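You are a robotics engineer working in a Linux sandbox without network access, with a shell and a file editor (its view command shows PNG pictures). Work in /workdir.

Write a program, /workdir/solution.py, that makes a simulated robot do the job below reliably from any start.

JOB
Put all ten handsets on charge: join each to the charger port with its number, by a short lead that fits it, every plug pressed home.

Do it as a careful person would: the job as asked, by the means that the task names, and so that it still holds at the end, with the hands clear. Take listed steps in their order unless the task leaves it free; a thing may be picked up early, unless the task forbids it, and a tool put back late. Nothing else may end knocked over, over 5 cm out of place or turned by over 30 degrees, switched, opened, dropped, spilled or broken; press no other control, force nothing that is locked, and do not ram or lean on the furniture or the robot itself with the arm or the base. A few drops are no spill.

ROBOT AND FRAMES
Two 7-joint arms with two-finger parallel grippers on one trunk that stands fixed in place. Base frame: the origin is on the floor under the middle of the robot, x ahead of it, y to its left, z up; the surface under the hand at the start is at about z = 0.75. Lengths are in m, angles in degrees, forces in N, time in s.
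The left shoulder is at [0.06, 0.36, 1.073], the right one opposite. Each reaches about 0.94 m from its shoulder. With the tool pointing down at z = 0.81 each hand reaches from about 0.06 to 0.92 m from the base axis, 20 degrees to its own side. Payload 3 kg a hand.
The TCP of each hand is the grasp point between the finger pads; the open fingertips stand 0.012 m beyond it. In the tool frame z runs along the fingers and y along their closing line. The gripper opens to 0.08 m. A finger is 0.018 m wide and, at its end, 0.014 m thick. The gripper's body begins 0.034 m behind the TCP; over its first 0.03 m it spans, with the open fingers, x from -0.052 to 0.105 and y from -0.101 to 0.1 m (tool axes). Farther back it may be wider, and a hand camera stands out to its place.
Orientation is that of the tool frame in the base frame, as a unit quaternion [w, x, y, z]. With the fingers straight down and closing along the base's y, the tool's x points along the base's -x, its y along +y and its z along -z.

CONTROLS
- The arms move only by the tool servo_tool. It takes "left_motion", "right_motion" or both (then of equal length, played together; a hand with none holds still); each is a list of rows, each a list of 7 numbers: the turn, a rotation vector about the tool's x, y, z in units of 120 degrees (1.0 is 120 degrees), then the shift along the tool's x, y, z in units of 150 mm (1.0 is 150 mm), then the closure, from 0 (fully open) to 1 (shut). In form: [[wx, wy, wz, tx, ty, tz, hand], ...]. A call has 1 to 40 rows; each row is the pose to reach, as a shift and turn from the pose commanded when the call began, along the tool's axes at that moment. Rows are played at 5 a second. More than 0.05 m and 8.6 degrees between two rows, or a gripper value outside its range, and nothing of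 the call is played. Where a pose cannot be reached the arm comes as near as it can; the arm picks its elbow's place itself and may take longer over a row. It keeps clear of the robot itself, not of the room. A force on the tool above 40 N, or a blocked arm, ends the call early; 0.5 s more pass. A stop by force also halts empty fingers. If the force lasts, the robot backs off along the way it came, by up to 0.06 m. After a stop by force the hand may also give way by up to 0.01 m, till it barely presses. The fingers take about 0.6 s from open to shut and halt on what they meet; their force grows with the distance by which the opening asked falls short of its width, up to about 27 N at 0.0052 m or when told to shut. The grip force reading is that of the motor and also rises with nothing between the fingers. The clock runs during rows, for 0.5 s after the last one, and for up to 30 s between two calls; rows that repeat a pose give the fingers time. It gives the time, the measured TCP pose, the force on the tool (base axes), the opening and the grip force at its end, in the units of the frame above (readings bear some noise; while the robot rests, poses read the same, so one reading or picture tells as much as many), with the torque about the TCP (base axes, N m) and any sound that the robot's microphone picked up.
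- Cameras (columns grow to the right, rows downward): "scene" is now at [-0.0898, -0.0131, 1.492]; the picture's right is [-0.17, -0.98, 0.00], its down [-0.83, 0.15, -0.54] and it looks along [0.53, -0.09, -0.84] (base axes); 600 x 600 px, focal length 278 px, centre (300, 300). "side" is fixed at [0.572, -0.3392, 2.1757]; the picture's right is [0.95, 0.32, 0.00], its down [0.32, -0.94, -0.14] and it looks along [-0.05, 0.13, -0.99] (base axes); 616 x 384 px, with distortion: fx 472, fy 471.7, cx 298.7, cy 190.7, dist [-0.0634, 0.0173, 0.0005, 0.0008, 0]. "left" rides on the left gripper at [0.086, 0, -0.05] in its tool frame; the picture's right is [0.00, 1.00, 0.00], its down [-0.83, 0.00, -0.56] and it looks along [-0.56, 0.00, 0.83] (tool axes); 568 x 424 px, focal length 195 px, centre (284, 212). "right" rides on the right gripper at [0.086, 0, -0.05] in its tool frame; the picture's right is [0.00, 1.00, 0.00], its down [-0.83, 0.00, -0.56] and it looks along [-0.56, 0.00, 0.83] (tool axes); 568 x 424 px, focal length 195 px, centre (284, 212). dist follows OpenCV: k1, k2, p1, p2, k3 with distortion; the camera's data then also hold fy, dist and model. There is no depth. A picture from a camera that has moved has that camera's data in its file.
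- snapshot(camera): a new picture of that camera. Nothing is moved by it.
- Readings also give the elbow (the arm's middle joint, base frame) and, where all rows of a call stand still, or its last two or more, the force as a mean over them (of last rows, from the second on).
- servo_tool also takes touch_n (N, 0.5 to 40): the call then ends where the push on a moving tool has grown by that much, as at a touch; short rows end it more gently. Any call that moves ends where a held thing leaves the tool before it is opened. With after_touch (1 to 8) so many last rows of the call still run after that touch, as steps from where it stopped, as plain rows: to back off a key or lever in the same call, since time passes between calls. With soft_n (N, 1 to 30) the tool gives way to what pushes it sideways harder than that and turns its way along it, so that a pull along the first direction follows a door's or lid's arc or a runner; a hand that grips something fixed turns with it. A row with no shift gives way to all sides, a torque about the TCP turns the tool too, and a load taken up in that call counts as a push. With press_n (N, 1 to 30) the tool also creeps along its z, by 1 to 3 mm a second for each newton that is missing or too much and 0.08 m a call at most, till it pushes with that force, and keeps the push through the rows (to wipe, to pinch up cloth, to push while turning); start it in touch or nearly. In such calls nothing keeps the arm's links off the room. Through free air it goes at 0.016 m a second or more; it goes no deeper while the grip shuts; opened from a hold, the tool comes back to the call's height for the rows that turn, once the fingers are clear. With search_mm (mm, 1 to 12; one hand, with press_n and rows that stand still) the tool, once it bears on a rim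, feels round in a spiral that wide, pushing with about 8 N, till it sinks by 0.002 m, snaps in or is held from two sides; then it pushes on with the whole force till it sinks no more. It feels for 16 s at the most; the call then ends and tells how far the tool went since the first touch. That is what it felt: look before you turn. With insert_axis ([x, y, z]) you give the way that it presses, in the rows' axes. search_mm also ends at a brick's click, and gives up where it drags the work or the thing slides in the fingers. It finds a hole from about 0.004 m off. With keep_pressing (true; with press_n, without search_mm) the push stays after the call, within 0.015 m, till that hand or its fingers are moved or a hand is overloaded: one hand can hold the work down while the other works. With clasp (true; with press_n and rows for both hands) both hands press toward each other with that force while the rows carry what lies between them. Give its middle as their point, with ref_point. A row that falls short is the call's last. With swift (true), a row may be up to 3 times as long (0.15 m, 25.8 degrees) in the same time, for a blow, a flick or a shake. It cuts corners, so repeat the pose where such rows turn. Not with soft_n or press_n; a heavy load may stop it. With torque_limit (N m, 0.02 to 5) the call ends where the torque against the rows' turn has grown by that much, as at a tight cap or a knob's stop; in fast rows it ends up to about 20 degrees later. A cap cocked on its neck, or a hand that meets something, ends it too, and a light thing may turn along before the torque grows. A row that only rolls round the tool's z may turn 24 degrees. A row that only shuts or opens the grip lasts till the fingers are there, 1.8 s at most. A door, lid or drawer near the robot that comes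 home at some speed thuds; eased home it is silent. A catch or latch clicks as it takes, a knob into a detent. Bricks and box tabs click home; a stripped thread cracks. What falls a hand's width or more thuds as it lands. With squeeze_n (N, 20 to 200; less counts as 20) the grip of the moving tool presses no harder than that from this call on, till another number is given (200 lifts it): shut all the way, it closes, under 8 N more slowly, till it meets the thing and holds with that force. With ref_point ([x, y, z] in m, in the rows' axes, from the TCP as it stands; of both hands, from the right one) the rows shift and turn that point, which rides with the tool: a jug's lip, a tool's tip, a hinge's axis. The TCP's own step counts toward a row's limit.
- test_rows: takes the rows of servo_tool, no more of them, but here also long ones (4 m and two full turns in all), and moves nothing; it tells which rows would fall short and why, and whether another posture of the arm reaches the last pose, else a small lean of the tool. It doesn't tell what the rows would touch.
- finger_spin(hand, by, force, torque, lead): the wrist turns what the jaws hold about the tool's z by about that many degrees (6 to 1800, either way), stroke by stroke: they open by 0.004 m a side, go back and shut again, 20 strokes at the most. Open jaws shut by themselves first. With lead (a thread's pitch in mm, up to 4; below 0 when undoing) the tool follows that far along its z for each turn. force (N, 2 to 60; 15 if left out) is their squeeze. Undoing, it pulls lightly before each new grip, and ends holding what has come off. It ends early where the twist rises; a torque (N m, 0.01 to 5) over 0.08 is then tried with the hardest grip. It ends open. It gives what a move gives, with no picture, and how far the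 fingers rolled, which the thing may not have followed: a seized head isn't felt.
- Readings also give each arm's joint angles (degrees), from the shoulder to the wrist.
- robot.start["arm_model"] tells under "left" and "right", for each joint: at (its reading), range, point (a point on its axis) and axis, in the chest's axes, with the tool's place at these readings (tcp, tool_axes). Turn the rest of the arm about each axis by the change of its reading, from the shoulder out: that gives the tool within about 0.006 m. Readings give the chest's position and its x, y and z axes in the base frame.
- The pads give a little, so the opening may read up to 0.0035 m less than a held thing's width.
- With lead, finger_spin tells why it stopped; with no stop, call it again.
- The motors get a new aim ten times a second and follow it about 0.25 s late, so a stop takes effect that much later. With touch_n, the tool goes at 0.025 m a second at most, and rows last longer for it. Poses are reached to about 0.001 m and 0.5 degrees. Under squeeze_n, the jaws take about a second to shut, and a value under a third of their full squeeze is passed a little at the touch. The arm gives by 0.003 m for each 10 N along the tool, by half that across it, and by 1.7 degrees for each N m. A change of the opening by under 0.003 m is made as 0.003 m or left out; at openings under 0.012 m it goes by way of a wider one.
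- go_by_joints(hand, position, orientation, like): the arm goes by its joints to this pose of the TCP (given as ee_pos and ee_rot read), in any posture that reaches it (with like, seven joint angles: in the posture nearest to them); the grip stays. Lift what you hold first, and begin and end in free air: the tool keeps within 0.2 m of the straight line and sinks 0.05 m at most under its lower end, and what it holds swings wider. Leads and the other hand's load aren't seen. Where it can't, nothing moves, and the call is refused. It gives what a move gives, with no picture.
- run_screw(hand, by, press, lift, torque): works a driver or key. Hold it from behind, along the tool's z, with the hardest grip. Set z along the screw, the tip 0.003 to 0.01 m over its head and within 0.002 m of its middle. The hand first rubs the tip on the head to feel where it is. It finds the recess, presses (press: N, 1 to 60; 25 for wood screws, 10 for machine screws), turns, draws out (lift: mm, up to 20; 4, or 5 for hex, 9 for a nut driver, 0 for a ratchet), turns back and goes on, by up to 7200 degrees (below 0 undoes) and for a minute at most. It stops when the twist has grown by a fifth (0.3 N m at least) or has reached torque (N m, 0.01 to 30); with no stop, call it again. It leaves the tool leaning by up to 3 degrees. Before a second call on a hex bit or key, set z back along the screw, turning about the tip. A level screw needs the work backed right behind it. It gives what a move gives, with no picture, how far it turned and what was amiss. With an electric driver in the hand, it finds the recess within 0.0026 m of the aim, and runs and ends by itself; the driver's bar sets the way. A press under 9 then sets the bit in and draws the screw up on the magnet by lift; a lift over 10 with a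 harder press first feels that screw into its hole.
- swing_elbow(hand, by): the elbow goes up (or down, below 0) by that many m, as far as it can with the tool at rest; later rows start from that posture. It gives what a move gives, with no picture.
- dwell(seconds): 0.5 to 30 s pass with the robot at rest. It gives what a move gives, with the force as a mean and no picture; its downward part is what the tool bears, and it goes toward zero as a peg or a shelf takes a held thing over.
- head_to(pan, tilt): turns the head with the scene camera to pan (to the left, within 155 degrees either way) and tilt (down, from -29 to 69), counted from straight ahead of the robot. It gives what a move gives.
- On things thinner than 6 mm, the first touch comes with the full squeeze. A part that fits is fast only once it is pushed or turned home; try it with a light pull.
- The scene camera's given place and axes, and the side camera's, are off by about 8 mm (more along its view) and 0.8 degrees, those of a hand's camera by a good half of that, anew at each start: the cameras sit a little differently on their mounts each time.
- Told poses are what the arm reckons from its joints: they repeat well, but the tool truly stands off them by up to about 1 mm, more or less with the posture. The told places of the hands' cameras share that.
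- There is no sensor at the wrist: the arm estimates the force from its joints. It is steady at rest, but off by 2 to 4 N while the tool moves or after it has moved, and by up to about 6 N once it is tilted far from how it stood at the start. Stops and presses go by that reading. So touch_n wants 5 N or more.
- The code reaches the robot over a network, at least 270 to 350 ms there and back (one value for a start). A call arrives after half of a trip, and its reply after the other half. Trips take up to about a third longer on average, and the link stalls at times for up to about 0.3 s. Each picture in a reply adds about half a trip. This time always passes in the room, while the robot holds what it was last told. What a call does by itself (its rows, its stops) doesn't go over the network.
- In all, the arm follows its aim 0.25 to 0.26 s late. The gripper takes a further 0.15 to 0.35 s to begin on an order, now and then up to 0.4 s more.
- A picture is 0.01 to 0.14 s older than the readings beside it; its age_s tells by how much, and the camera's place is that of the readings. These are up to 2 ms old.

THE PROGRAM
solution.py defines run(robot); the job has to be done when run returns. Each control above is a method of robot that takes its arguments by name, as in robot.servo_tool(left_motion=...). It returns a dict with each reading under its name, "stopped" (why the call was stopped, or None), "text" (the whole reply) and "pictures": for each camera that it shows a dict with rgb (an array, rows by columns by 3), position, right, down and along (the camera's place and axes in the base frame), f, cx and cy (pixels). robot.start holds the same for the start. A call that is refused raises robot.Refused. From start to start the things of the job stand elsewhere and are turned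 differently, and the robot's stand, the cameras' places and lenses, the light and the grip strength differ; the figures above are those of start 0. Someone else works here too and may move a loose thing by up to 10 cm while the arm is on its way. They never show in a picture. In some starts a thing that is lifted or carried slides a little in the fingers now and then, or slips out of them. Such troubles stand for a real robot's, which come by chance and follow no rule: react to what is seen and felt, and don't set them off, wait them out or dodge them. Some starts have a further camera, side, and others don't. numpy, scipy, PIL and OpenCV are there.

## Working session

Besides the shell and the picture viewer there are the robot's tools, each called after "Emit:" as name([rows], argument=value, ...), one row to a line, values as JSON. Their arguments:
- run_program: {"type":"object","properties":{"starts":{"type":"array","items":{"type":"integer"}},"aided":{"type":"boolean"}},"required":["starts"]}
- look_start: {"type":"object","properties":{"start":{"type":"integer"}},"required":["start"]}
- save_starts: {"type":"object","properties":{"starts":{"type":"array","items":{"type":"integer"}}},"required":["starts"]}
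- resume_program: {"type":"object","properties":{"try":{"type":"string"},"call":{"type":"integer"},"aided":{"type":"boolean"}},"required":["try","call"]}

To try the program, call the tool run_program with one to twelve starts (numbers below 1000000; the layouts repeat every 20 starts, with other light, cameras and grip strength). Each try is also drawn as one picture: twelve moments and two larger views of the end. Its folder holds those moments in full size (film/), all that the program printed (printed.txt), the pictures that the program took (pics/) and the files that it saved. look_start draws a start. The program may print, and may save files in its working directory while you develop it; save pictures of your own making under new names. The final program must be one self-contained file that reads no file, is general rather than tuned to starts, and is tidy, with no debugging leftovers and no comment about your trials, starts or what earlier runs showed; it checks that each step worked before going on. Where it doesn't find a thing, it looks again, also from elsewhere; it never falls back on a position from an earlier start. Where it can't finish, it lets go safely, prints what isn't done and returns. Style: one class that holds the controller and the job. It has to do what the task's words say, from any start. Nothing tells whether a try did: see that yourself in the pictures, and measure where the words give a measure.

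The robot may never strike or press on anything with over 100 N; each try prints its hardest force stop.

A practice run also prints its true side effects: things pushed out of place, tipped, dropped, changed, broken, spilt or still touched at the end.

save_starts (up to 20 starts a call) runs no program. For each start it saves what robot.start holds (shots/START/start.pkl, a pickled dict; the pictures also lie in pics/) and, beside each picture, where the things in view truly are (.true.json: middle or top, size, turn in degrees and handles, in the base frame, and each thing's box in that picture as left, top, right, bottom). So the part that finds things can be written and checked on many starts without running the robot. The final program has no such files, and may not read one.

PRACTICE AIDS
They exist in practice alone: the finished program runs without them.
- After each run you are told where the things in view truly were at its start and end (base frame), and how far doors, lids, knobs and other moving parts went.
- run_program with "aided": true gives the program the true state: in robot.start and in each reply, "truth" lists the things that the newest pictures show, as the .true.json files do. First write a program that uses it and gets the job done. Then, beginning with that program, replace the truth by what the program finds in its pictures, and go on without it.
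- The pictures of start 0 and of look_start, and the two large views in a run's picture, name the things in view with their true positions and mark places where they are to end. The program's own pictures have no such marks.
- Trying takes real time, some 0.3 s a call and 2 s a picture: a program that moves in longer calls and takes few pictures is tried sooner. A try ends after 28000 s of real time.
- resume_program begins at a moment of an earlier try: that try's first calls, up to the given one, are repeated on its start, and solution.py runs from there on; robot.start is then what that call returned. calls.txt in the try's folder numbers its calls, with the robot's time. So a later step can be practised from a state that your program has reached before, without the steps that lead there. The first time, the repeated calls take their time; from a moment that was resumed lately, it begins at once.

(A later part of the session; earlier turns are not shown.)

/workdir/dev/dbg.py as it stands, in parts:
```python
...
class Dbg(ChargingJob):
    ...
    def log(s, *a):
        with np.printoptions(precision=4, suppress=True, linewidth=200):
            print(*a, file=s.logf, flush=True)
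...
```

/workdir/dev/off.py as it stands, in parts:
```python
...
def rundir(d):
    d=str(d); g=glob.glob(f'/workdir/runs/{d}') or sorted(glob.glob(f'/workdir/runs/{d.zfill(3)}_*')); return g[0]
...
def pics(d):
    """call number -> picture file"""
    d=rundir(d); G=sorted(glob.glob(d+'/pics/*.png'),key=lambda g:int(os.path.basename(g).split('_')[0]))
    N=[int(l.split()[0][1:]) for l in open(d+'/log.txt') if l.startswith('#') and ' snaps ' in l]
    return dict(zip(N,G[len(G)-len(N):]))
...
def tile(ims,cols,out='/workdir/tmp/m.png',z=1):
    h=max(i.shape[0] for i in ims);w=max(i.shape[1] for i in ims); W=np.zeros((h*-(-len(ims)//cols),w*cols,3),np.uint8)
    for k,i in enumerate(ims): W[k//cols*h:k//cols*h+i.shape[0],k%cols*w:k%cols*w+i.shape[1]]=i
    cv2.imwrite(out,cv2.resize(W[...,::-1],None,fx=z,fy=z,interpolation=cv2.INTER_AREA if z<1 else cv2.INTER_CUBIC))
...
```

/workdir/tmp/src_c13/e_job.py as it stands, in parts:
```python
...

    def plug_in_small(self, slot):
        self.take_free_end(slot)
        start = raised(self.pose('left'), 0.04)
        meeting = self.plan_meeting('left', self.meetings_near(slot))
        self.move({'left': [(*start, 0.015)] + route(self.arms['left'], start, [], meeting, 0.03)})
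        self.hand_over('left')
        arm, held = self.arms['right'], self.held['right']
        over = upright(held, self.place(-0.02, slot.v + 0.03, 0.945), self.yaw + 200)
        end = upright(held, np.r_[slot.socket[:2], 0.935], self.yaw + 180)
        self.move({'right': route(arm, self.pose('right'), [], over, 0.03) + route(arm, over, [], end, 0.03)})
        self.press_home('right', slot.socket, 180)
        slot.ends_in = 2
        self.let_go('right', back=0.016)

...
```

View /workdir/tmp/m.png

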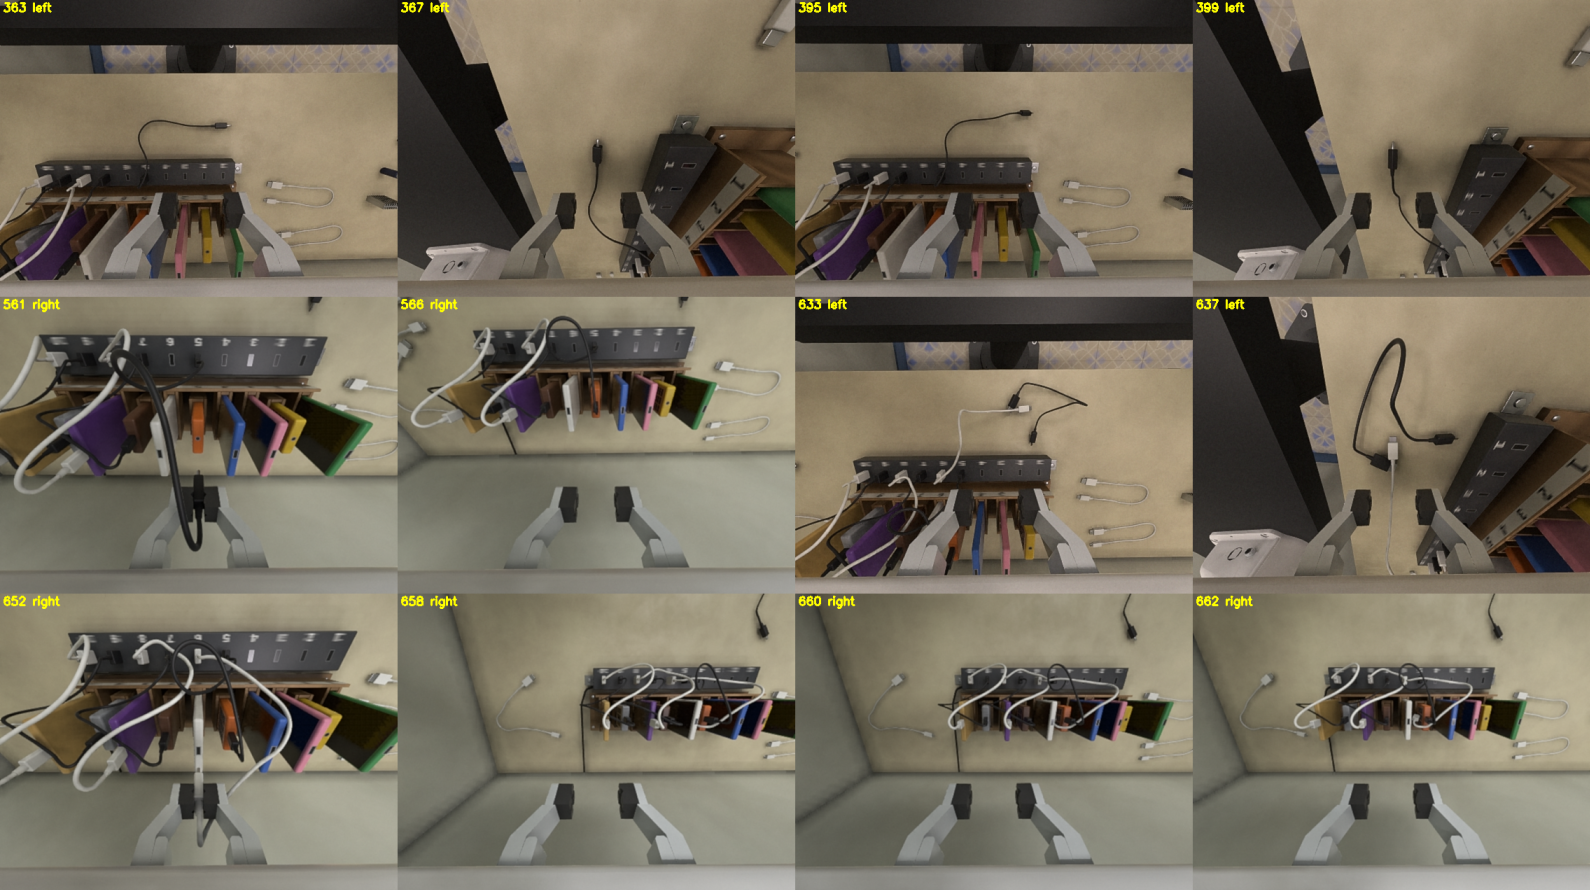

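```bash
cd /workdir; dev/lg.sh 037_start55 130 | awk '{ if (NR>14) print }' | tail -52; echo; dev/lg.sh 037_start56 130 | tail -32
```

```text
339 pick [right <b wide 0.87 (0.302,-0.033) 243 c23> w152 w075 [804.8+]
366 pick [left <b black 0.75 (0.305,0.008) 95 c23> w102 w074 [895.8+]
390 wide [<slot 6>]
393 fetch [<w wide 0.79 (0.633,0.148) 300 c56> right]
410 pick [right <w wide 0.88 (0.306,-0.043) 275 c56> w152 w075 [805.1+]
436 pick [left <w white 0.84 (0.338,-0.014) 90 c43> w120 w060 [925.8+]
460 wide [<slot 2>]
468 fetch [<b wide 0.80 (0.529,0.106) 254 c56> right]
484 pick [right <b wide 0.88 (0.308,-0.037) 289 c18> w152 w073 [803.3+]
509 pick [left <b black 0.71 (0.340,0.113) 90 c56> w120 w073 [897.6+]
533 wide [<slot 4>]
541 fetch [<w wide 0.88 (0.386,-0.476) 102 c56> right]
559 pick [right <w wide 0.80 (0.300,-0.055) 246 c23> w165 w072 [806.4+]
592 lay_anew [<slot 4> -0.090]
   #599  p=[0.4287, -0.0951, 0.8274] w=0.0075 F=[2.1, 0.8, 0.9]  heard: pop [795.6+]
616 lay_anew [<slot 4> -0.090]
   #622  p=[0.4283, -0.0949, 0.8264] w=0.0074 F=[0.6, -0.2, 0.7]  heard: pop [797.9+]
633 pick [left <w white 0.73 (0.358,0.022) 190 c4> w114 w063 [933.5+]
656 wide [<slot 3>]
664 pick [right <w wide 0.81 (0.448,0.156) 255 c28> w153 w074 [799.9+]
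690 pick [left <w white 0.83 (0.323,0.109) 96 c43> w110
   #706  p=[0.3262, 0.0409, 1.0466] w=0.0319 F=[-0.4, 0.1, 0.6] STOP  2 (right hand): the force on the tool passed its limit at 40 N (the 
706 !!! hand_over stopped in row 2 (right hand): the force on the tool passed its limit at 40 N (the readings are from after the stop)
709 set_down [right <slot 3>]
721 pick [left <w white edge 0.76 (0.309,0.090) 69 c41> w062 w059 [932.1 -4,2,-3] [R930.1] [929.4 5,-4,-3] [R928.3] [930.1 -1,6,-2] [R924.4]
764 !!! press_home the plug did not go home
765 set_down [right <slot 3>]
   #773  p=[0.306, -0.0016, 1.0605] w=0.0800 F=[-0.7, 1.2, 2.0]  heard: thud
777 lay_out [<slot 3> <w white edge 0.72 (0.394,-0.028) 327 c28>]
782 !!! look_closely the plug is not where it was seen
790 lay_out [<slot 3> <w white edge 0.71 (0.394,-0.029) 326 c28>]
795 !!! look_closely the plug is not where it was seen
803 lay_out [<slot 3> <w white edge 0.74 (0.395,-0.029) 327 c28>]
808 !!! look_closely the plug is not where it was seen
816 lay_out [<slot 3> <w white edge 0.70 (0.395,-0.028) 327 c28>]
821 !!! look_closely the plug is not where it was seen
835 pick [left <w white 0.78 (0.361,0.082) 205 c47>
841 !!! pick the plug does not lie squarely in the fingers
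847 wide [<slot 1>]
854 fetch [<w wide 0.93 (0.487,-0.403) 87 c56> right]
869 pick [right <w wide 0.86 (0.304,-0.028) 240 c25> w152 w079 [807.5+]
895 lay_out [<slot 1> <w white 0.78 (0.318,0.134) 90 c24>]
912 lay_out [<slot 1> <w white edge 0.70 (0.358,0.063) 228 c5>]
   #920  p=[0.3549, 0.1416, 0.7841] w=0.0060 F=[-0.5, -0.2, 0.4]  heard: pop
926 lay_anew [<slot 1> -0.115]
   #932  p=[0.4271, 0.0185, 0.8262] w=0.0074 F=[1.9, -0.7, 1.2]  heard: pop [802.5 0,1,-2] [R796.9+]
946 lay_out [<slot 1> <w white edge 0.75 (0.372,0.130) 43 c3>]
964 lay_anew [<slot 1> -0.065]
   #970  p=[0.4278, 0.0188, 0.827] w=0.0074 F=[1.7, -0.4, -0.1]  heard: pop [796.9+]
981 lay_out [<slot 1> <w white 0.62 (0.354,0.181) 72 c38>]
993 !!! small the free end does not come to lie within reach
1014 pick [left <w white 0.83 (0.286,0.074) 106 c40> w109 w060 [926.1+]

632 pick [left <w white 0.73 (0.314,0.049) 87 c43> w112 w060 [926.7+]
656 wide [<slot 3>]
663 fetch [<w wide 0.81 (0.617,-0.336) 65 c56> right]
674 fetch [<w wide 0.90 (0.567,-0.405) 47 c56> right]
691 pick [right <w wide 0.88 (0.309,0.008) 260 c52> w153 w073 [803.8+]
716 pick [left <w white 0.73 (0.298,0.094) 99 c22> w112
   #733  p=[0.3213, 0.0432, 1.0423] w=0.0323 F=[1.6, 0.2, -1.8] STOP  2 (left hand): the force on the tool passed its limit at 40 N (the r
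733 !!! hand_over stopped in row 2 (left hand): the force on the tool passed its limit at 40 N (the readings are from after the stop) 
736 set_down [right <slot 3>]
748 pick [left <w white 0.62 (0.299,0.065) 150 c17>
751 !!! look_closely the plug is not where it was seen
759 pick [left <w white 0.61 (0.300,0.065) 150 c17>
762 !!! look_closely the plug is not where it was seen
770 lay_out [<slot 3> <w white edge 0.74 (0.396,0.032) 354 c18>]
775 !!! look_closely the plug is not where it was seen
783 lay_out [<slot 3> <w white edge 0.73 (0.396,0.032) 353 c18>]
788 !!! look_closely the plug is not where it was seen
796 lay_out [<slot 3> <w white edge 0.74 (0.395,0.033) 354 c18>]
801 !!! look_closely the plug is not where it was seen
809 lay_out [<slot 3> <w white edge 0.78 (0.395,0.032) 353 c18>]
814 !!! look_closely the plug is not where it was seen
820 wide [<slot 1>]
828 fetch [<w wide 0.77 (0.622,0.102) 273 c56> right]
839 pick [right <w wide 0.81 (0.588,0.136) 317 c56> w154 w073 [809.2 5,-1,-1] [809.8 1,0,-0] [807.8 2,2,-4] [R807.7]
873 !!! press_home the plug did not go home
874 set_down [left <slot 1>]
883 wide [<slot 1>]
886 fetch [<w white edge 0.76 (0.330,0.069) 90 c20> right]
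   #896  p=[0.3309, 0.117, 1.0602] w=0.0060 F=[-0.1, -0.2, 0.8]  heard: pop, thud
911 pick [right <w wide 0.79 (0.303,-0.028) 11 c4> w154 w083 [798.7+]
952 lay_out [<slot 1> <w white 0.64 (0.322,0.135) 98 c39>]
969 pick [left <w white 0.84 (0.294,0.078) 116 c39> w112 w060 [926.4+]
```

```bash
cd /workdir; awk '/^#698 /{f=1} f{print} /^#709 /{exit}' runs/037_start55/log.txt | cut -c1-150;  awk '/^#725 /{f=1} f{print} /^#736 /{exit}' runs/037_start56/log.txt | cut -c1-150; cat tmp/y1.py | head -30; ls runs/037_start55/film | head -20
```

```text
#698 t=1533.2 r=1562 servo left_=10 | p=[0.3094, 0.021, 0.916] w=0.0110 F=[-1.3, 0.5, 1.8] q=[-4, -16, 61, 158, 125, 28, -132] 
>> hand_over [left]
#699 t=1535.8 r=1564 go_by hand=right | p=[0.328, -0.0495, 1.0599] w=0.0323 F=[0.4, 1.2, 3.1] q=[45, -30, -7, 157, 55, 47, -104] 
#700 t=1538.4 r=1565 servo right=8 | p=[0.317, -0.0103, 0.9345] w=0.0323 F=[-0.5, 3.1, 3.0] q=[54, -8, -7, 155, 82, 37, -130] 
#701 t=1539.8 r=1566 servo touch=10 right=3 | p=[0.3155, -0.0022, 0.9263] w=0.0323 F=[-0.5, 0.9, 3.2] q=[54, -6, -7, 154, 85, 36, -132] 
#702 t=1542.8 r=1569 servo right=11 | p=[0.3159, -0.0023, 0.9259] w=0.0243 F=[0.7, 0.7, 3.1] q=[52, -6, -5, 154, 85, 36, -42] 
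#703 t=1544.2 r=1571 servo right=1 | p=[0.3159, -0.0023, 0.926] w=0.0060 F=[0.7, 0.6, 3.0] q=[52, -6, -5, 154, 85, 36, -42] 
#704 t=1545.6 r=1573 servo left_=1 | p=[0.3093, 0.0209, 0.9159] w=0.0319 F=[-0.3, 0.0, 2.0] q=[-4, -16, 61, 158, 125, 28, -131] 
#705 t=1547.6 r=1576 servo left_=6 | p=[0.2934, 0.0795, 1.0213] w=0.0319 F=[-0.6, -0.5, 0.7] q=[15, -50, 37, 172, 91, 43, -94] 
#706 t=1549.0 r=1578 servo left_=2 | p=[0.3262, 0.0409, 1.0466] w=0.0319 F=[-0.4, 0.1, 0.6] q=[10, -41, 39, 162, 88, 41, -92] STOP  2 (right hand): th
!!! SETBACK in hand_over stopped in row 2 (right hand): the force on the tool passed its limit at 40 N (the readings are from after the stop) (hand on
> recover [<slot 3>]
#707 t=1550.7 r=1580 servo left_=1 | p=[0.326, 0.0418, 1.0468] w=0.0319 F=[0.0, -0.3, 0.8] q=[10, -42, 39, 162, 88, 42, -92] 
#708 t=1553.3 r=1583 servo left_=5 | p=[0.3104, 0.1023, 1.1108] w=0.0319 F=[-1.0, 1.8, 2.7] q=[10, -60, 25, 167, 69, 56, -81] 
#709 t=1556.1 r=1587 go_by hand=left | p=[0.3599, 0.3999, 1.4006] w=0.0319 F=[1.0, 0.1, 1.5] q=[-7, -34, 0, 101, 0, 113, -58] 
#725 t=1656.5 r=1631 go_by hand=right | p=[0.3284, -0.0506, 1.0596] w=0.0323 F=[1.3, 2.6, 5.2] q=[45, -30, -8, 157, 55, 47, -104] 
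#726 t=1659.0 r=1633 servo right=8 | p=[0.3184, -0.0114, 0.935] w=0.0323 F=[0.8, 3.8, 1.4] q=[54, -8, -7, 155, 82, 36, -130] 
#727 t=1660.5 r=1634 servo touch=10 right=3 | p=[0.3155, -0.0025, 0.9261] w=0.0323 F=[1.1, 1.7, 1.9] q=[54, -6, -7, 154, 85, 36, -132] 
#728 t=1663.6 r=1638 servo right=11 | p=[0.3155, -0.0026, 0.9257] w=0.0241 F=[-0.2, 2.6, 2.4] q=[52, -6, -5, 154, 85, 36, -42] 
#729 t=1665.5 r=1640 servo right=1 | p=[0.3153, -0.0026, 0.926] w=0.0060 F=[-0.1, 3.0, 3.1] q=[52, -6, -5, 154, 85, 36, -42] 
#730 t=1667.0 r=1642 servo left_=1 | p=[0.3091, 0.0202, 0.9157] w=0.0323 F=[1.6, 0.0, -2.1] q=[-41, 40, 89, 170, 22, -33, -64] 
#731 t=1668.8 r=1645 servo left_=6 | p=[0.3012, 0.0574, 0.927] w=0.0323 F=[0.9, 1.1, -1.4] q=[-53, 50, 102, 174, 42, -33, -85]  left hand out of reach
#732 t=1670.6 r=1647 servo left_=4 | p=[0.295, 0.0754, 1.0114] w=0.0323 F=[1.9, -0.1, -2.5] q=[-107, 40, 163, 174, 69, 4, -88]  left hand out of reach
#733 t=1672.0 r=1649 servo left_=2 | p=[0.3213, 0.0432, 1.0423] w=0.0323 F=[1.6, 0.2, -1.8] q=[-110, 34, 165, 167, 60, 8, -79] STOP  2 (left hand): th
!!! SETBACK in hand_over stopped in row 2 (left hand): the force on the tool passed its limit at 40 N (the readings are from after the stop) (hand on 
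> recover [<slot 3>]
#734 t=1673.2 r=1650 servo left_=1 | p=[0.3212, 0.0431, 1.0422] w=0.0323 F=[1.5, 0.7, -1.2] q=[-110, 34, 165, 167, 60, 8, -79] 
#735 t=1675.0 r=1652 servo left_=5 | p=[0.3057, 0.1051, 1.105] w=0.0323 F=[1.8, -1.0, -1.9] q=[-125, 59, 164, 174, 22, 26, -50] 
#736 t=1680.8 r=1659 go_by hand=left | p=[0.3599, 0.4003, 1.4003] w=0.0323 F=[0.3, -0.7, -1.0] q=[-5, -34, -2, 101, -1, 113, -56] 
exec(open('/workdir/dev/off.py').read())
def forearm(arm,q):
    t,R,P,A=forward(arm,np.radians(q)); inward=-arm.side*A[5]; up=unit(P[3]-P[4])
    return P[5]+np.outer([0,0.05,0.09,0.09],inward)+np.outer([0,0,0,0.06],up)
for f in sorted(glob.glob('runs/02[679]*/log.txt')):
    run=f[5:-8]; s=int(run.split('start')[1]); j=job(None,s)
    S=sorted(glob.glob('runs/%s/s*.pkl'%run))
    if not S: continue
    st={int(x[-8:-4]):pickle.load(open(x,'rb')) for x in S}; out=[];ctx=''
    for l in open(f):
        if re.match(r'>+ (plug_in|lay_anew|fetch|set_down|lay_out|recover|seat_wide|pick|scan|find_free)',l): ctx=l.split()[1]
        if not l.startswith('#'): continue
        n=int(l.split()[0][1:]); ks=[k for k in st if k<=n]
        m=re.search(r'(left|right).*q=(\[[^\]]*\])',l)
        if not ks or not m: continue
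        d=st[max(ks)]; j.origin,j.yaw=d['origin'],d['yaw']
        F=j.local(forearm(j.arms[m.group(1)],eval(m.group(2))))
        done=[x for x in d['slots'] if x.ends_in==2]
        plugs=np.reshape([[[0.07,x.v-0.006,0],[0.084,x.v+0.006,x.socket[2]+0.035]] for x in done],(-1,2,3))
        g=gap(F,plugs)-0.047; h=gap(F,STATION)-0.047
        if g<0.02 or h<0.012: out.append('%d %s %s g%d h%d%s'%(n,ctx,m.group(1)[0],g*1000,h*1000,' POP' if 'pop' in l else ''))
    print(run,'; '.join(out))
00_0s.png
01_53s.png
02_139s.png
03_224s.png
04_353s.png
05_544s.png
06_829s.png
07_1027s.png
08_1273s.png
09_1569s.png
10_2145s.png
11_2282s.png
```

```bash
cd /workdir; cat > tmp/g1.py <<'E'
exec(open('/workdir/dev/off.py').read())
ims=[]
for run in sys.argv[1:]:
    L=open(rundir(run)+'/log.txt').read().split('\n'); P=pics(run)
    for i,l in enumerate(L):
        m=re.match(r'>+ press_home \[right \[\s*(\S+)\s+(\S+)\s+(0.874|0.902)\s*\] (\d+)',l)
        if not m: continue
        n=int(L[i+1].split()[0][1:]); slot=re.findall(r'slot (\d+)',[x for x in L[:i] if 'plug_in_small' in x][-1])[0]
        im=cv2.imread(P[n])[...,::-1][170:385,204:364].astype(np.float32); im=np.clip(im*190/np.percentile(im,90),0,255).astype(np.uint8); im=cv2.resize(im,None,fx=1.1,fy=1.1,interpolation=cv2.INTER_CUBIC)
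        cv2.putText(im,'%s s%s %d'%(run[9:],slot,n),(2,14),0,0.5,(255,255,0),2); ims.append(im)
tile(ims[:50],10)
E
python3 tmp/g1.py 037_start54 037_start55 037_start56 037_start58
```

```text
(no output)
```

View /workdir/tmp/m.png

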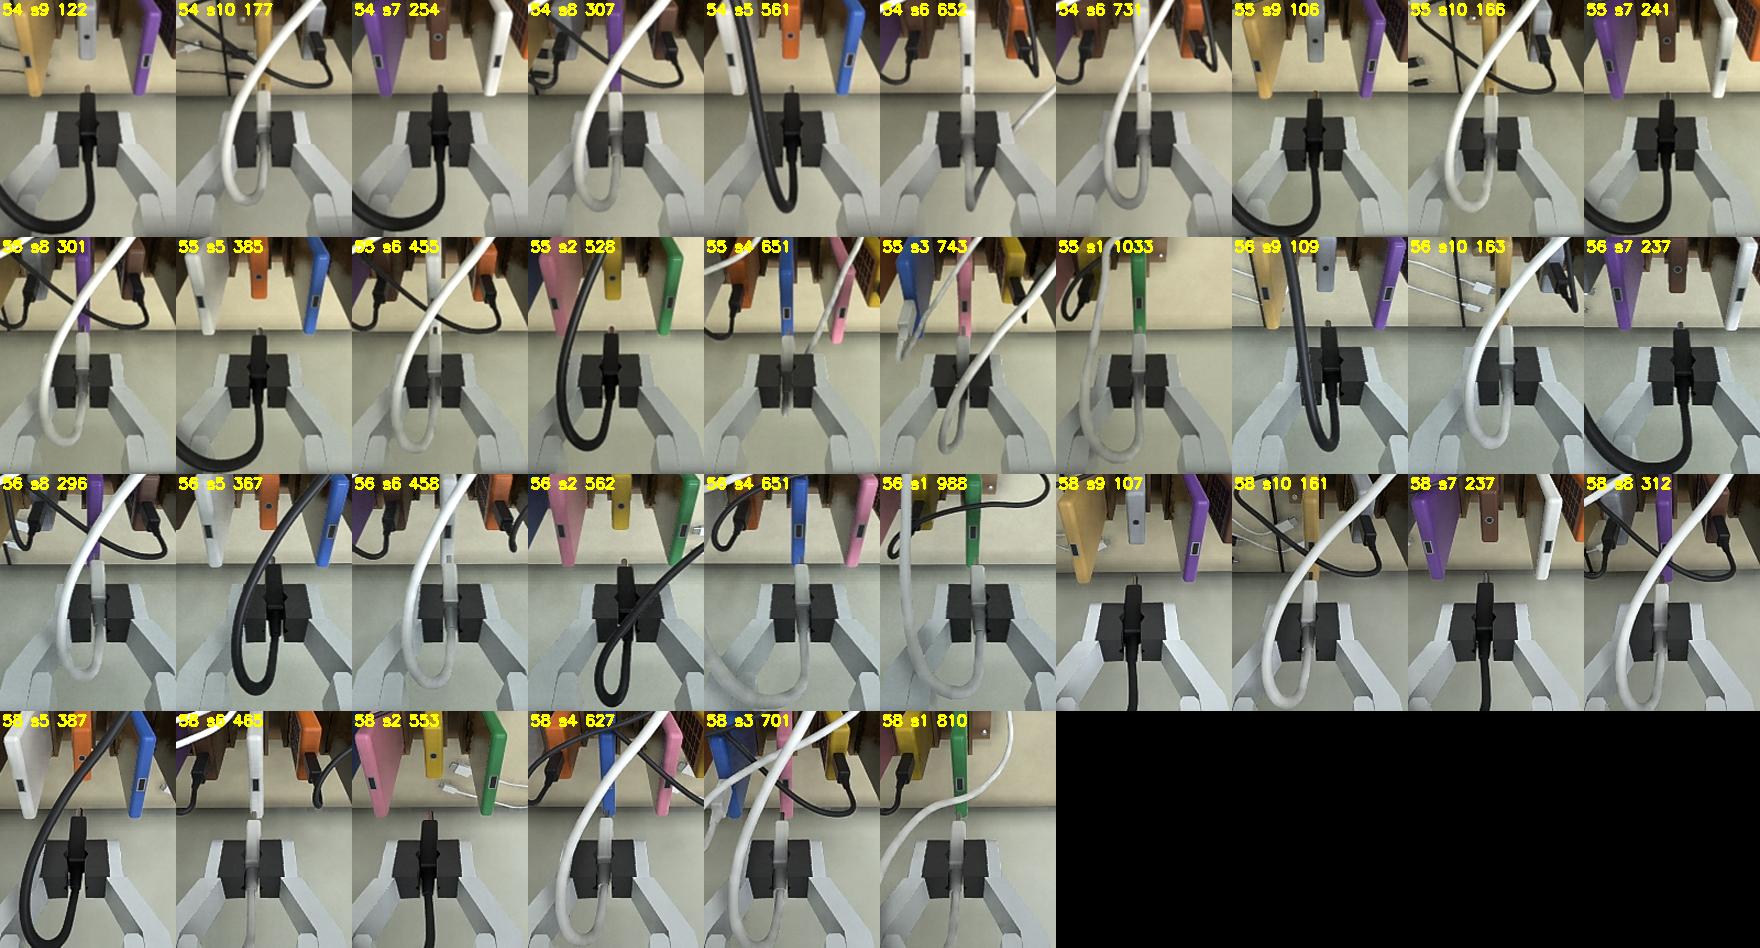

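```bash
cd /workdir; wc -l src/*.py; cat src/a_head.py
```

```text
  226 src/a_head.py
  291 src/b_vision.py
   71 src/c_kin.py
  255 src/d_ctl.py
  701 src/e_job.py
    4 src/z_run.py
 1548 total
"""Put ten handsets on charge, each joined to the charger port with its number.

A lead is fetched to the clear strip in front of the charger. Each of its plugs is then picked up by one
hand, passed to the other so that it points along the fingers, and pressed home. Lengths are in m.
"""
import re
from collections import Counter
from contextlib import suppress
from itertools import takewhile
from types import SimpleNamespace as Thing

import cv2
import numpy as np
from scipy.optimize import least_squares
from scipy.spatial.transform import Rotation

HANDS = ('left', 'right')
OTHER = {'left': 'right', 'right': 'left'}
SIDE = {'left': 1, 'right': -1}
X, Y, Z = np.eye(3)

TABLE = 0.75                    # height of the table top
COUNT, PITCH = 10, 0.038        # ports and rack slots, both numbered from the left
PORT_Z = 0.779                  # height of the charger's top
SOCKET_BACK = 0.077             # the handsets' sockets lie this far behind the ports
SOCKET_Z = {'white': 0.902, 'black': 0.874}     # by the colour of the lead that fits
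HOLES = {'wide': (0.0125, 0.005), 'white': (0.009, 0.004), 'black': (0.0036, 0.0036)}     # along x and y

# Plugs: length, width and thickness of the body, then of the metal tip.
PLUGS = {'wide': (0.024, 0.016, 0.008, 0.009, 0.012, 0.0045),
         'white': (0.021, 0.012, 0.0065, 0.007, 0.0083, 0.0025),
         'black': (0.024, 0.011, 0.008, 0.009, 0.003, 0.003)}

SLIPS = (0, 8, -8)              # degrees by which a plug may have slipped round between the pads
TIP_LEVER = 0.028               # from the pads' middle to the tip of a plug that points along the fingers

COLOURS = ('white', 'black')
CABLE_STEP = 0.005

# The bench as seen from the middle of the row of ports (x back, y left, z from the floor), and boxes on it.
FRONT, BACK, RIGHT, LEFT = -0.191, 0.268, -0.505, 0.48
STATION = np.array([[[-0.028, -0.216, 0], [0.022, 0.216, PORT_Z]],          # charger
                    [[0.025, -0.211, 0], [0.13, 0.211, 0.757]],             # rack's foot
                    [[0.03, -0.195, 0], [0.13, 0.195, 0.812]],              # rack
                    [[0.04, -0.18, 0], [0.114, 0.18, 0.904]]])              # handsets
WALLS = np.array([[[BACK, -2, 0], [2, 2, 3]], [[-2, -2, 0], [2, RIGHT, 3]], [[FRONT, LEFT + 0.04, 0], [2, 2, 0.95]]])
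STANDING_PLUGS = np.array([[[-0.01, -0.178, 0], [0.01, 0.178, 0.815]], [[0.068, -0.178, 0], [0.086, 0.178, 0.935]]])
# Zones of the bench: the hand that looks, its camera's place and lean, and two corners.
ZONES = {'left back': ('left', (0.075, 0.29, 1.0), 0, (0.02, 0.05), (BACK, LEFT)),
         'left front': ('left', (-0.06, 0.29, 1.01), -20, (FRONT, 0.1), (0.09, LEFT)),
         'right back': ('right', (0.075, -0.29, 1.0), 0, (0.02, RIGHT), (BACK, -0.05)),
         'right front': ('right', (-0.06, -0.29, 1.01), -20, (FRONT, RIGHT), (0.09, -0.1)),
         'front': ('right', (-0.1, 0.1, 1.02), -20, (FRONT, -0.15), (-0.02, 0.36))}
# Where there is room to take a plug however it points: on both sides of the station, and before it.
ROOMY = np.array([[[0.03, -0.37, 0], [0.1, -0.29, 1]], [[-0.1, 0.29, 0], [0.1, 0.35, 1]],
                  [[-0.125, -0.06, 0], [-0.1, 0.2, 1]]])
CORD = -0.228                   # the charger's own cord runs back along this line
STRIP = -0.115                  # the middle of the clear strip before the charger
HIGH = 1.06                     # an empty hand passes over everything at this height
CARRY = 1.09                    # a lead hangs clear of the table from this height

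OPEN, PINCH = 0.08, 0.032
PAD_GIVE = 0.001                # the opening reads this much less than a held plug's width
PORT_LEAN = 20                  # over a port, the wrist leans away from the rack by so many degrees
GRIP_AHEAD = 0.002              # a plug is picked up with the pads' middle this far ahead of its body
HAND_BOXES = np.array([[[-0.03, -0.102, -0.092], [0.03, 0.102, -0.034]],    # body, in the tool frame
                       [[-0.052, -0.03, -0.09], [-0.03, 0.03, -0.045]],     # its back
                       [[0.03, -0.02, -0.085], [0.11, 0.02, -0.04]],        # camera
                       [[-0.05, -0.05, -0.33], [0.05, 0.05, -0.092]]])      # wrist
# The forearm bulges toward the other arm: balls so far from the wrist that way and toward the elbow.
FOREARM, FOREARM_RADIUS = np.array([[0, 0], [0.05, 0], [0.09, 0], [0.09, 0.06]]), 0.045
CAMERA_AT = np.array([0.086, 0.0, -0.05])       # a hand's camera, in its tool frame
MOUNT_SPREAD = np.array([0.005, 0.005, 0.008, 0.008, 0.008, 0.008])     # how far it may be off, in m and radians
PADS_AT = np.array([[-0.0046, -0.0476, 0.0048], [-0.0046, 0.0476, 0.0048]])     # the open fingers' dark pads


# ---------------------------------------------------------------- geometry

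def unit(v):
    v = np.asarray(v, float)
    return v / np.linalg.norm(v)


def wound(degrees, middle=0):
    """The same angle, within half a turn of middle."""
    return (degrees - middle + 180) % 360 - 180 + middle


def heading(degrees):
    return np.array([np.cos(np.radians(degrees)), np.sin(np.radians(degrees)), 0.0])


def frame(z, x):
    """The tool orientation with the fingers along z and the camera's side toward x."""
    z = unit(z)
    x = unit(np.asarray(x, float) - z * np.dot(x, z))
    return np.column_stack([x, np.cross(z, x), z])


def angle_between(R, S):
    return np.degrees(np.arccos(np.clip((np.trace(R.T @ S) - 1) / 2, -1, 1)))


def grid(*axes):
    return np.stack(np.meshgrid(*axes, indexing='ij'), -1).reshape(-1, len(axes))


def tool(yaw, lean=0.0):
    """Fingers down with the camera's side toward the heading yaw; lean tips the wrist toward that side."""
    side = heading(yaw)
    return frame(-Z * np.cos(np.radians(lean)) - side * np.sin(np.radians(lean)), side)


def camera_pose(eye, yaw, lean):
    R = tool(yaw, lean)
    return np.asarray(eye, float) - R @ CAMERA_AT, R


def pinch_pose(point, yaw, lean):
    """The pose with the fingertips just over the table on both sides of a point."""
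    R = tool(yaw, lean)
    p = np.r_[point[:2], 0] - R[:, 2] * 0.008
    return at_height((p, R), TABLE + 0.0012 - 0.012 * R[2, 2] + 0.009 * abs(R[2, 0]))


def taking_way(pose, held):
    """The way of the hand that takes a plug over from one at this pose. It comes in with its camera's side
    foremost, so that the cable leaves it on that side. A wide plug is taken by its flats."""
    p, R = pose
    along, wide = R[:, 0], held.kind == 'wide'
    crosswise = wide and by_edges('wide', held.width)
    camera, aside = (-np.sign(R[0, 1]) * R[:, 1], 0.045) if crosswise else (R[:, 2], 0.02)
    lean = np.radians(PORT_LEAN * wide)
    S = frame(along * np.cos(lean) - camera * np.sin(lean), camera)
    take = p + R @ held.face - along * PLUGS[held.kind][0] / 2 - S[:, 2] * 0.012
    return [(take - along * 0.09 - camera * aside, S), (take - along * 0.012 - camera * aside, S, 0.025),
            (take - along * 0.012, S, 0.012), (take, S, 0.005)]


def wide_hold(deeper=0.0):
    """How a wide plug sits in the fingers that have taken it over."""
    along = X * np.sin(np.radians(PORT_LEAN)) + Z * np.cos(np.radians(PORT_LEAN))
    return Thing(kind='wide', along=along, face=Z * 0.012 + along * (0.012 - deeper), width=PLUGS['wide'][2])


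def upright(held, face, yaw, slip=0):
    """The pose that holds a plug tip down, with its face at this point and the camera toward yaw, if the plug has
    slipped round between the pads by so many degrees."""
    pads, turn = Z * 0.006, Rotation.from_rotvec(Y * np.radians(slip))
    R = tool(yaw, np.degrees(np.arctan2(held.along[0], held.along[2])) + slip)
    return face - R @ (pads + turn.apply(held.face - pads)), R


def holds(kind, opening):
    """Whether fingers at this opening can be holding the body of a plug of this kind."""
    _, width, thick, *_ = PLUGS[kind]
    return thick - 0.0016 < opening < np.hypot(width, thick) + 0.0004


def by_edges(kind, opening):
    """Whether fingers at this opening hold a plug by its narrow edges rather than by its flats."""
    _, width, thick, *_ = PLUGS[kind]
    return opening > (width + thick) / 2 - 0.0006


def by_flats(kind, opening):
    """Whether fingers at this opening lie squarely on a plug's flats."""
    return abs(opening + PAD_GIVE - PLUGS[kind][2]) < 0.0014


def flats_at(kind, turns, openings):
    """The turn about a plug's length at which fingers meet its flats, if at these turns they shut to these openings."""
    _, width, thick, *_ = PLUGS[kind]
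    guesses = np.arange(-30, 127)
    askew = np.radians(guesses[:, None] - turns)
    gives = thick * abs(np.cos(askew)) + width * abs(np.sin(askew)) - openings
    return guesses[(gives.std(1) + 0.3 * abs(gives.mean(1) - PAD_GIVE) + 1e-8 * guesses).argmin()]


def pinch_at(point, yaw, half, side=0, skew=0, lean=0, lift=0):
    """A grip on something of this half width that lies along yaw on the bench. Side 180 has the camera behind;
    with a lift, the fingertips stay over any cables that lie there."""
    askew = np.radians(abs(skew))
    reach = max(half + 0.0045, 0.0052 / np.cos(askew)) + 0.009 * np.tan(askew)
    return Thing(pose=raised(pinch_pose(point, yaw + side + skew, lean), lift), opening=min(2 * reach, OPEN),
                 side=side, lean=lean, lift=lift, across=heading(yaw + 90), half=half)


def cheapest(options, surcharge):
    """The cost and the rest of that option (cost, ...) which costs least with its surcharge. That is slow to work
    out, so it is asked for only where it can matter."""
    best = np.inf, None
    for cost, *rest in sorted(options, key=lambda option: option[0]):
        if cost >= best[0]:
            break
        best = min(best, (cost + surcharge(*rest), rest), key=lambda option: option[0])
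    return best


def turned(pose, point, axis, degrees):
    turn = Rotation.from_rotvec(unit(axis) * np.radians(degrees)).as_matrix()
    return point + turn @ (pose[0] - point), turn @ pose[1]


def raised(pose, by):
    return pose[0] + Z * by, pose[1]


def at_height(pose, z):
    return raised(pose, z - pose[0][2])


def box_points(low, high, spacing=0.02):
    return grid(*[np.linspace(a, b, int((b - a) / spacing) + 2) for a, b in zip(low, high)])


def gap(points, boxes):
    """The least distance from the points to the boxes; below 0 where a point lies inside one."""
    beyond = np.maximum(boxes[:, None, 0] - points, points - boxes[:, None, 1])
    return (np.linalg.norm(np.maximum(beyond, 0), axis=2) + np.minimum(beyond.max(2), 0)).min(initial=1.0)


def hidden(eye, points, boxes):
    """Which points lie behind one of the boxes, as seen from eye."""
    ends = (boxes[:, :, None] - eye) / (points - eye + 1e-9)
    return (ends.min(1).max(2).clip(0) < ends.max(1).min(2).clip(max=1)).any(0)
```

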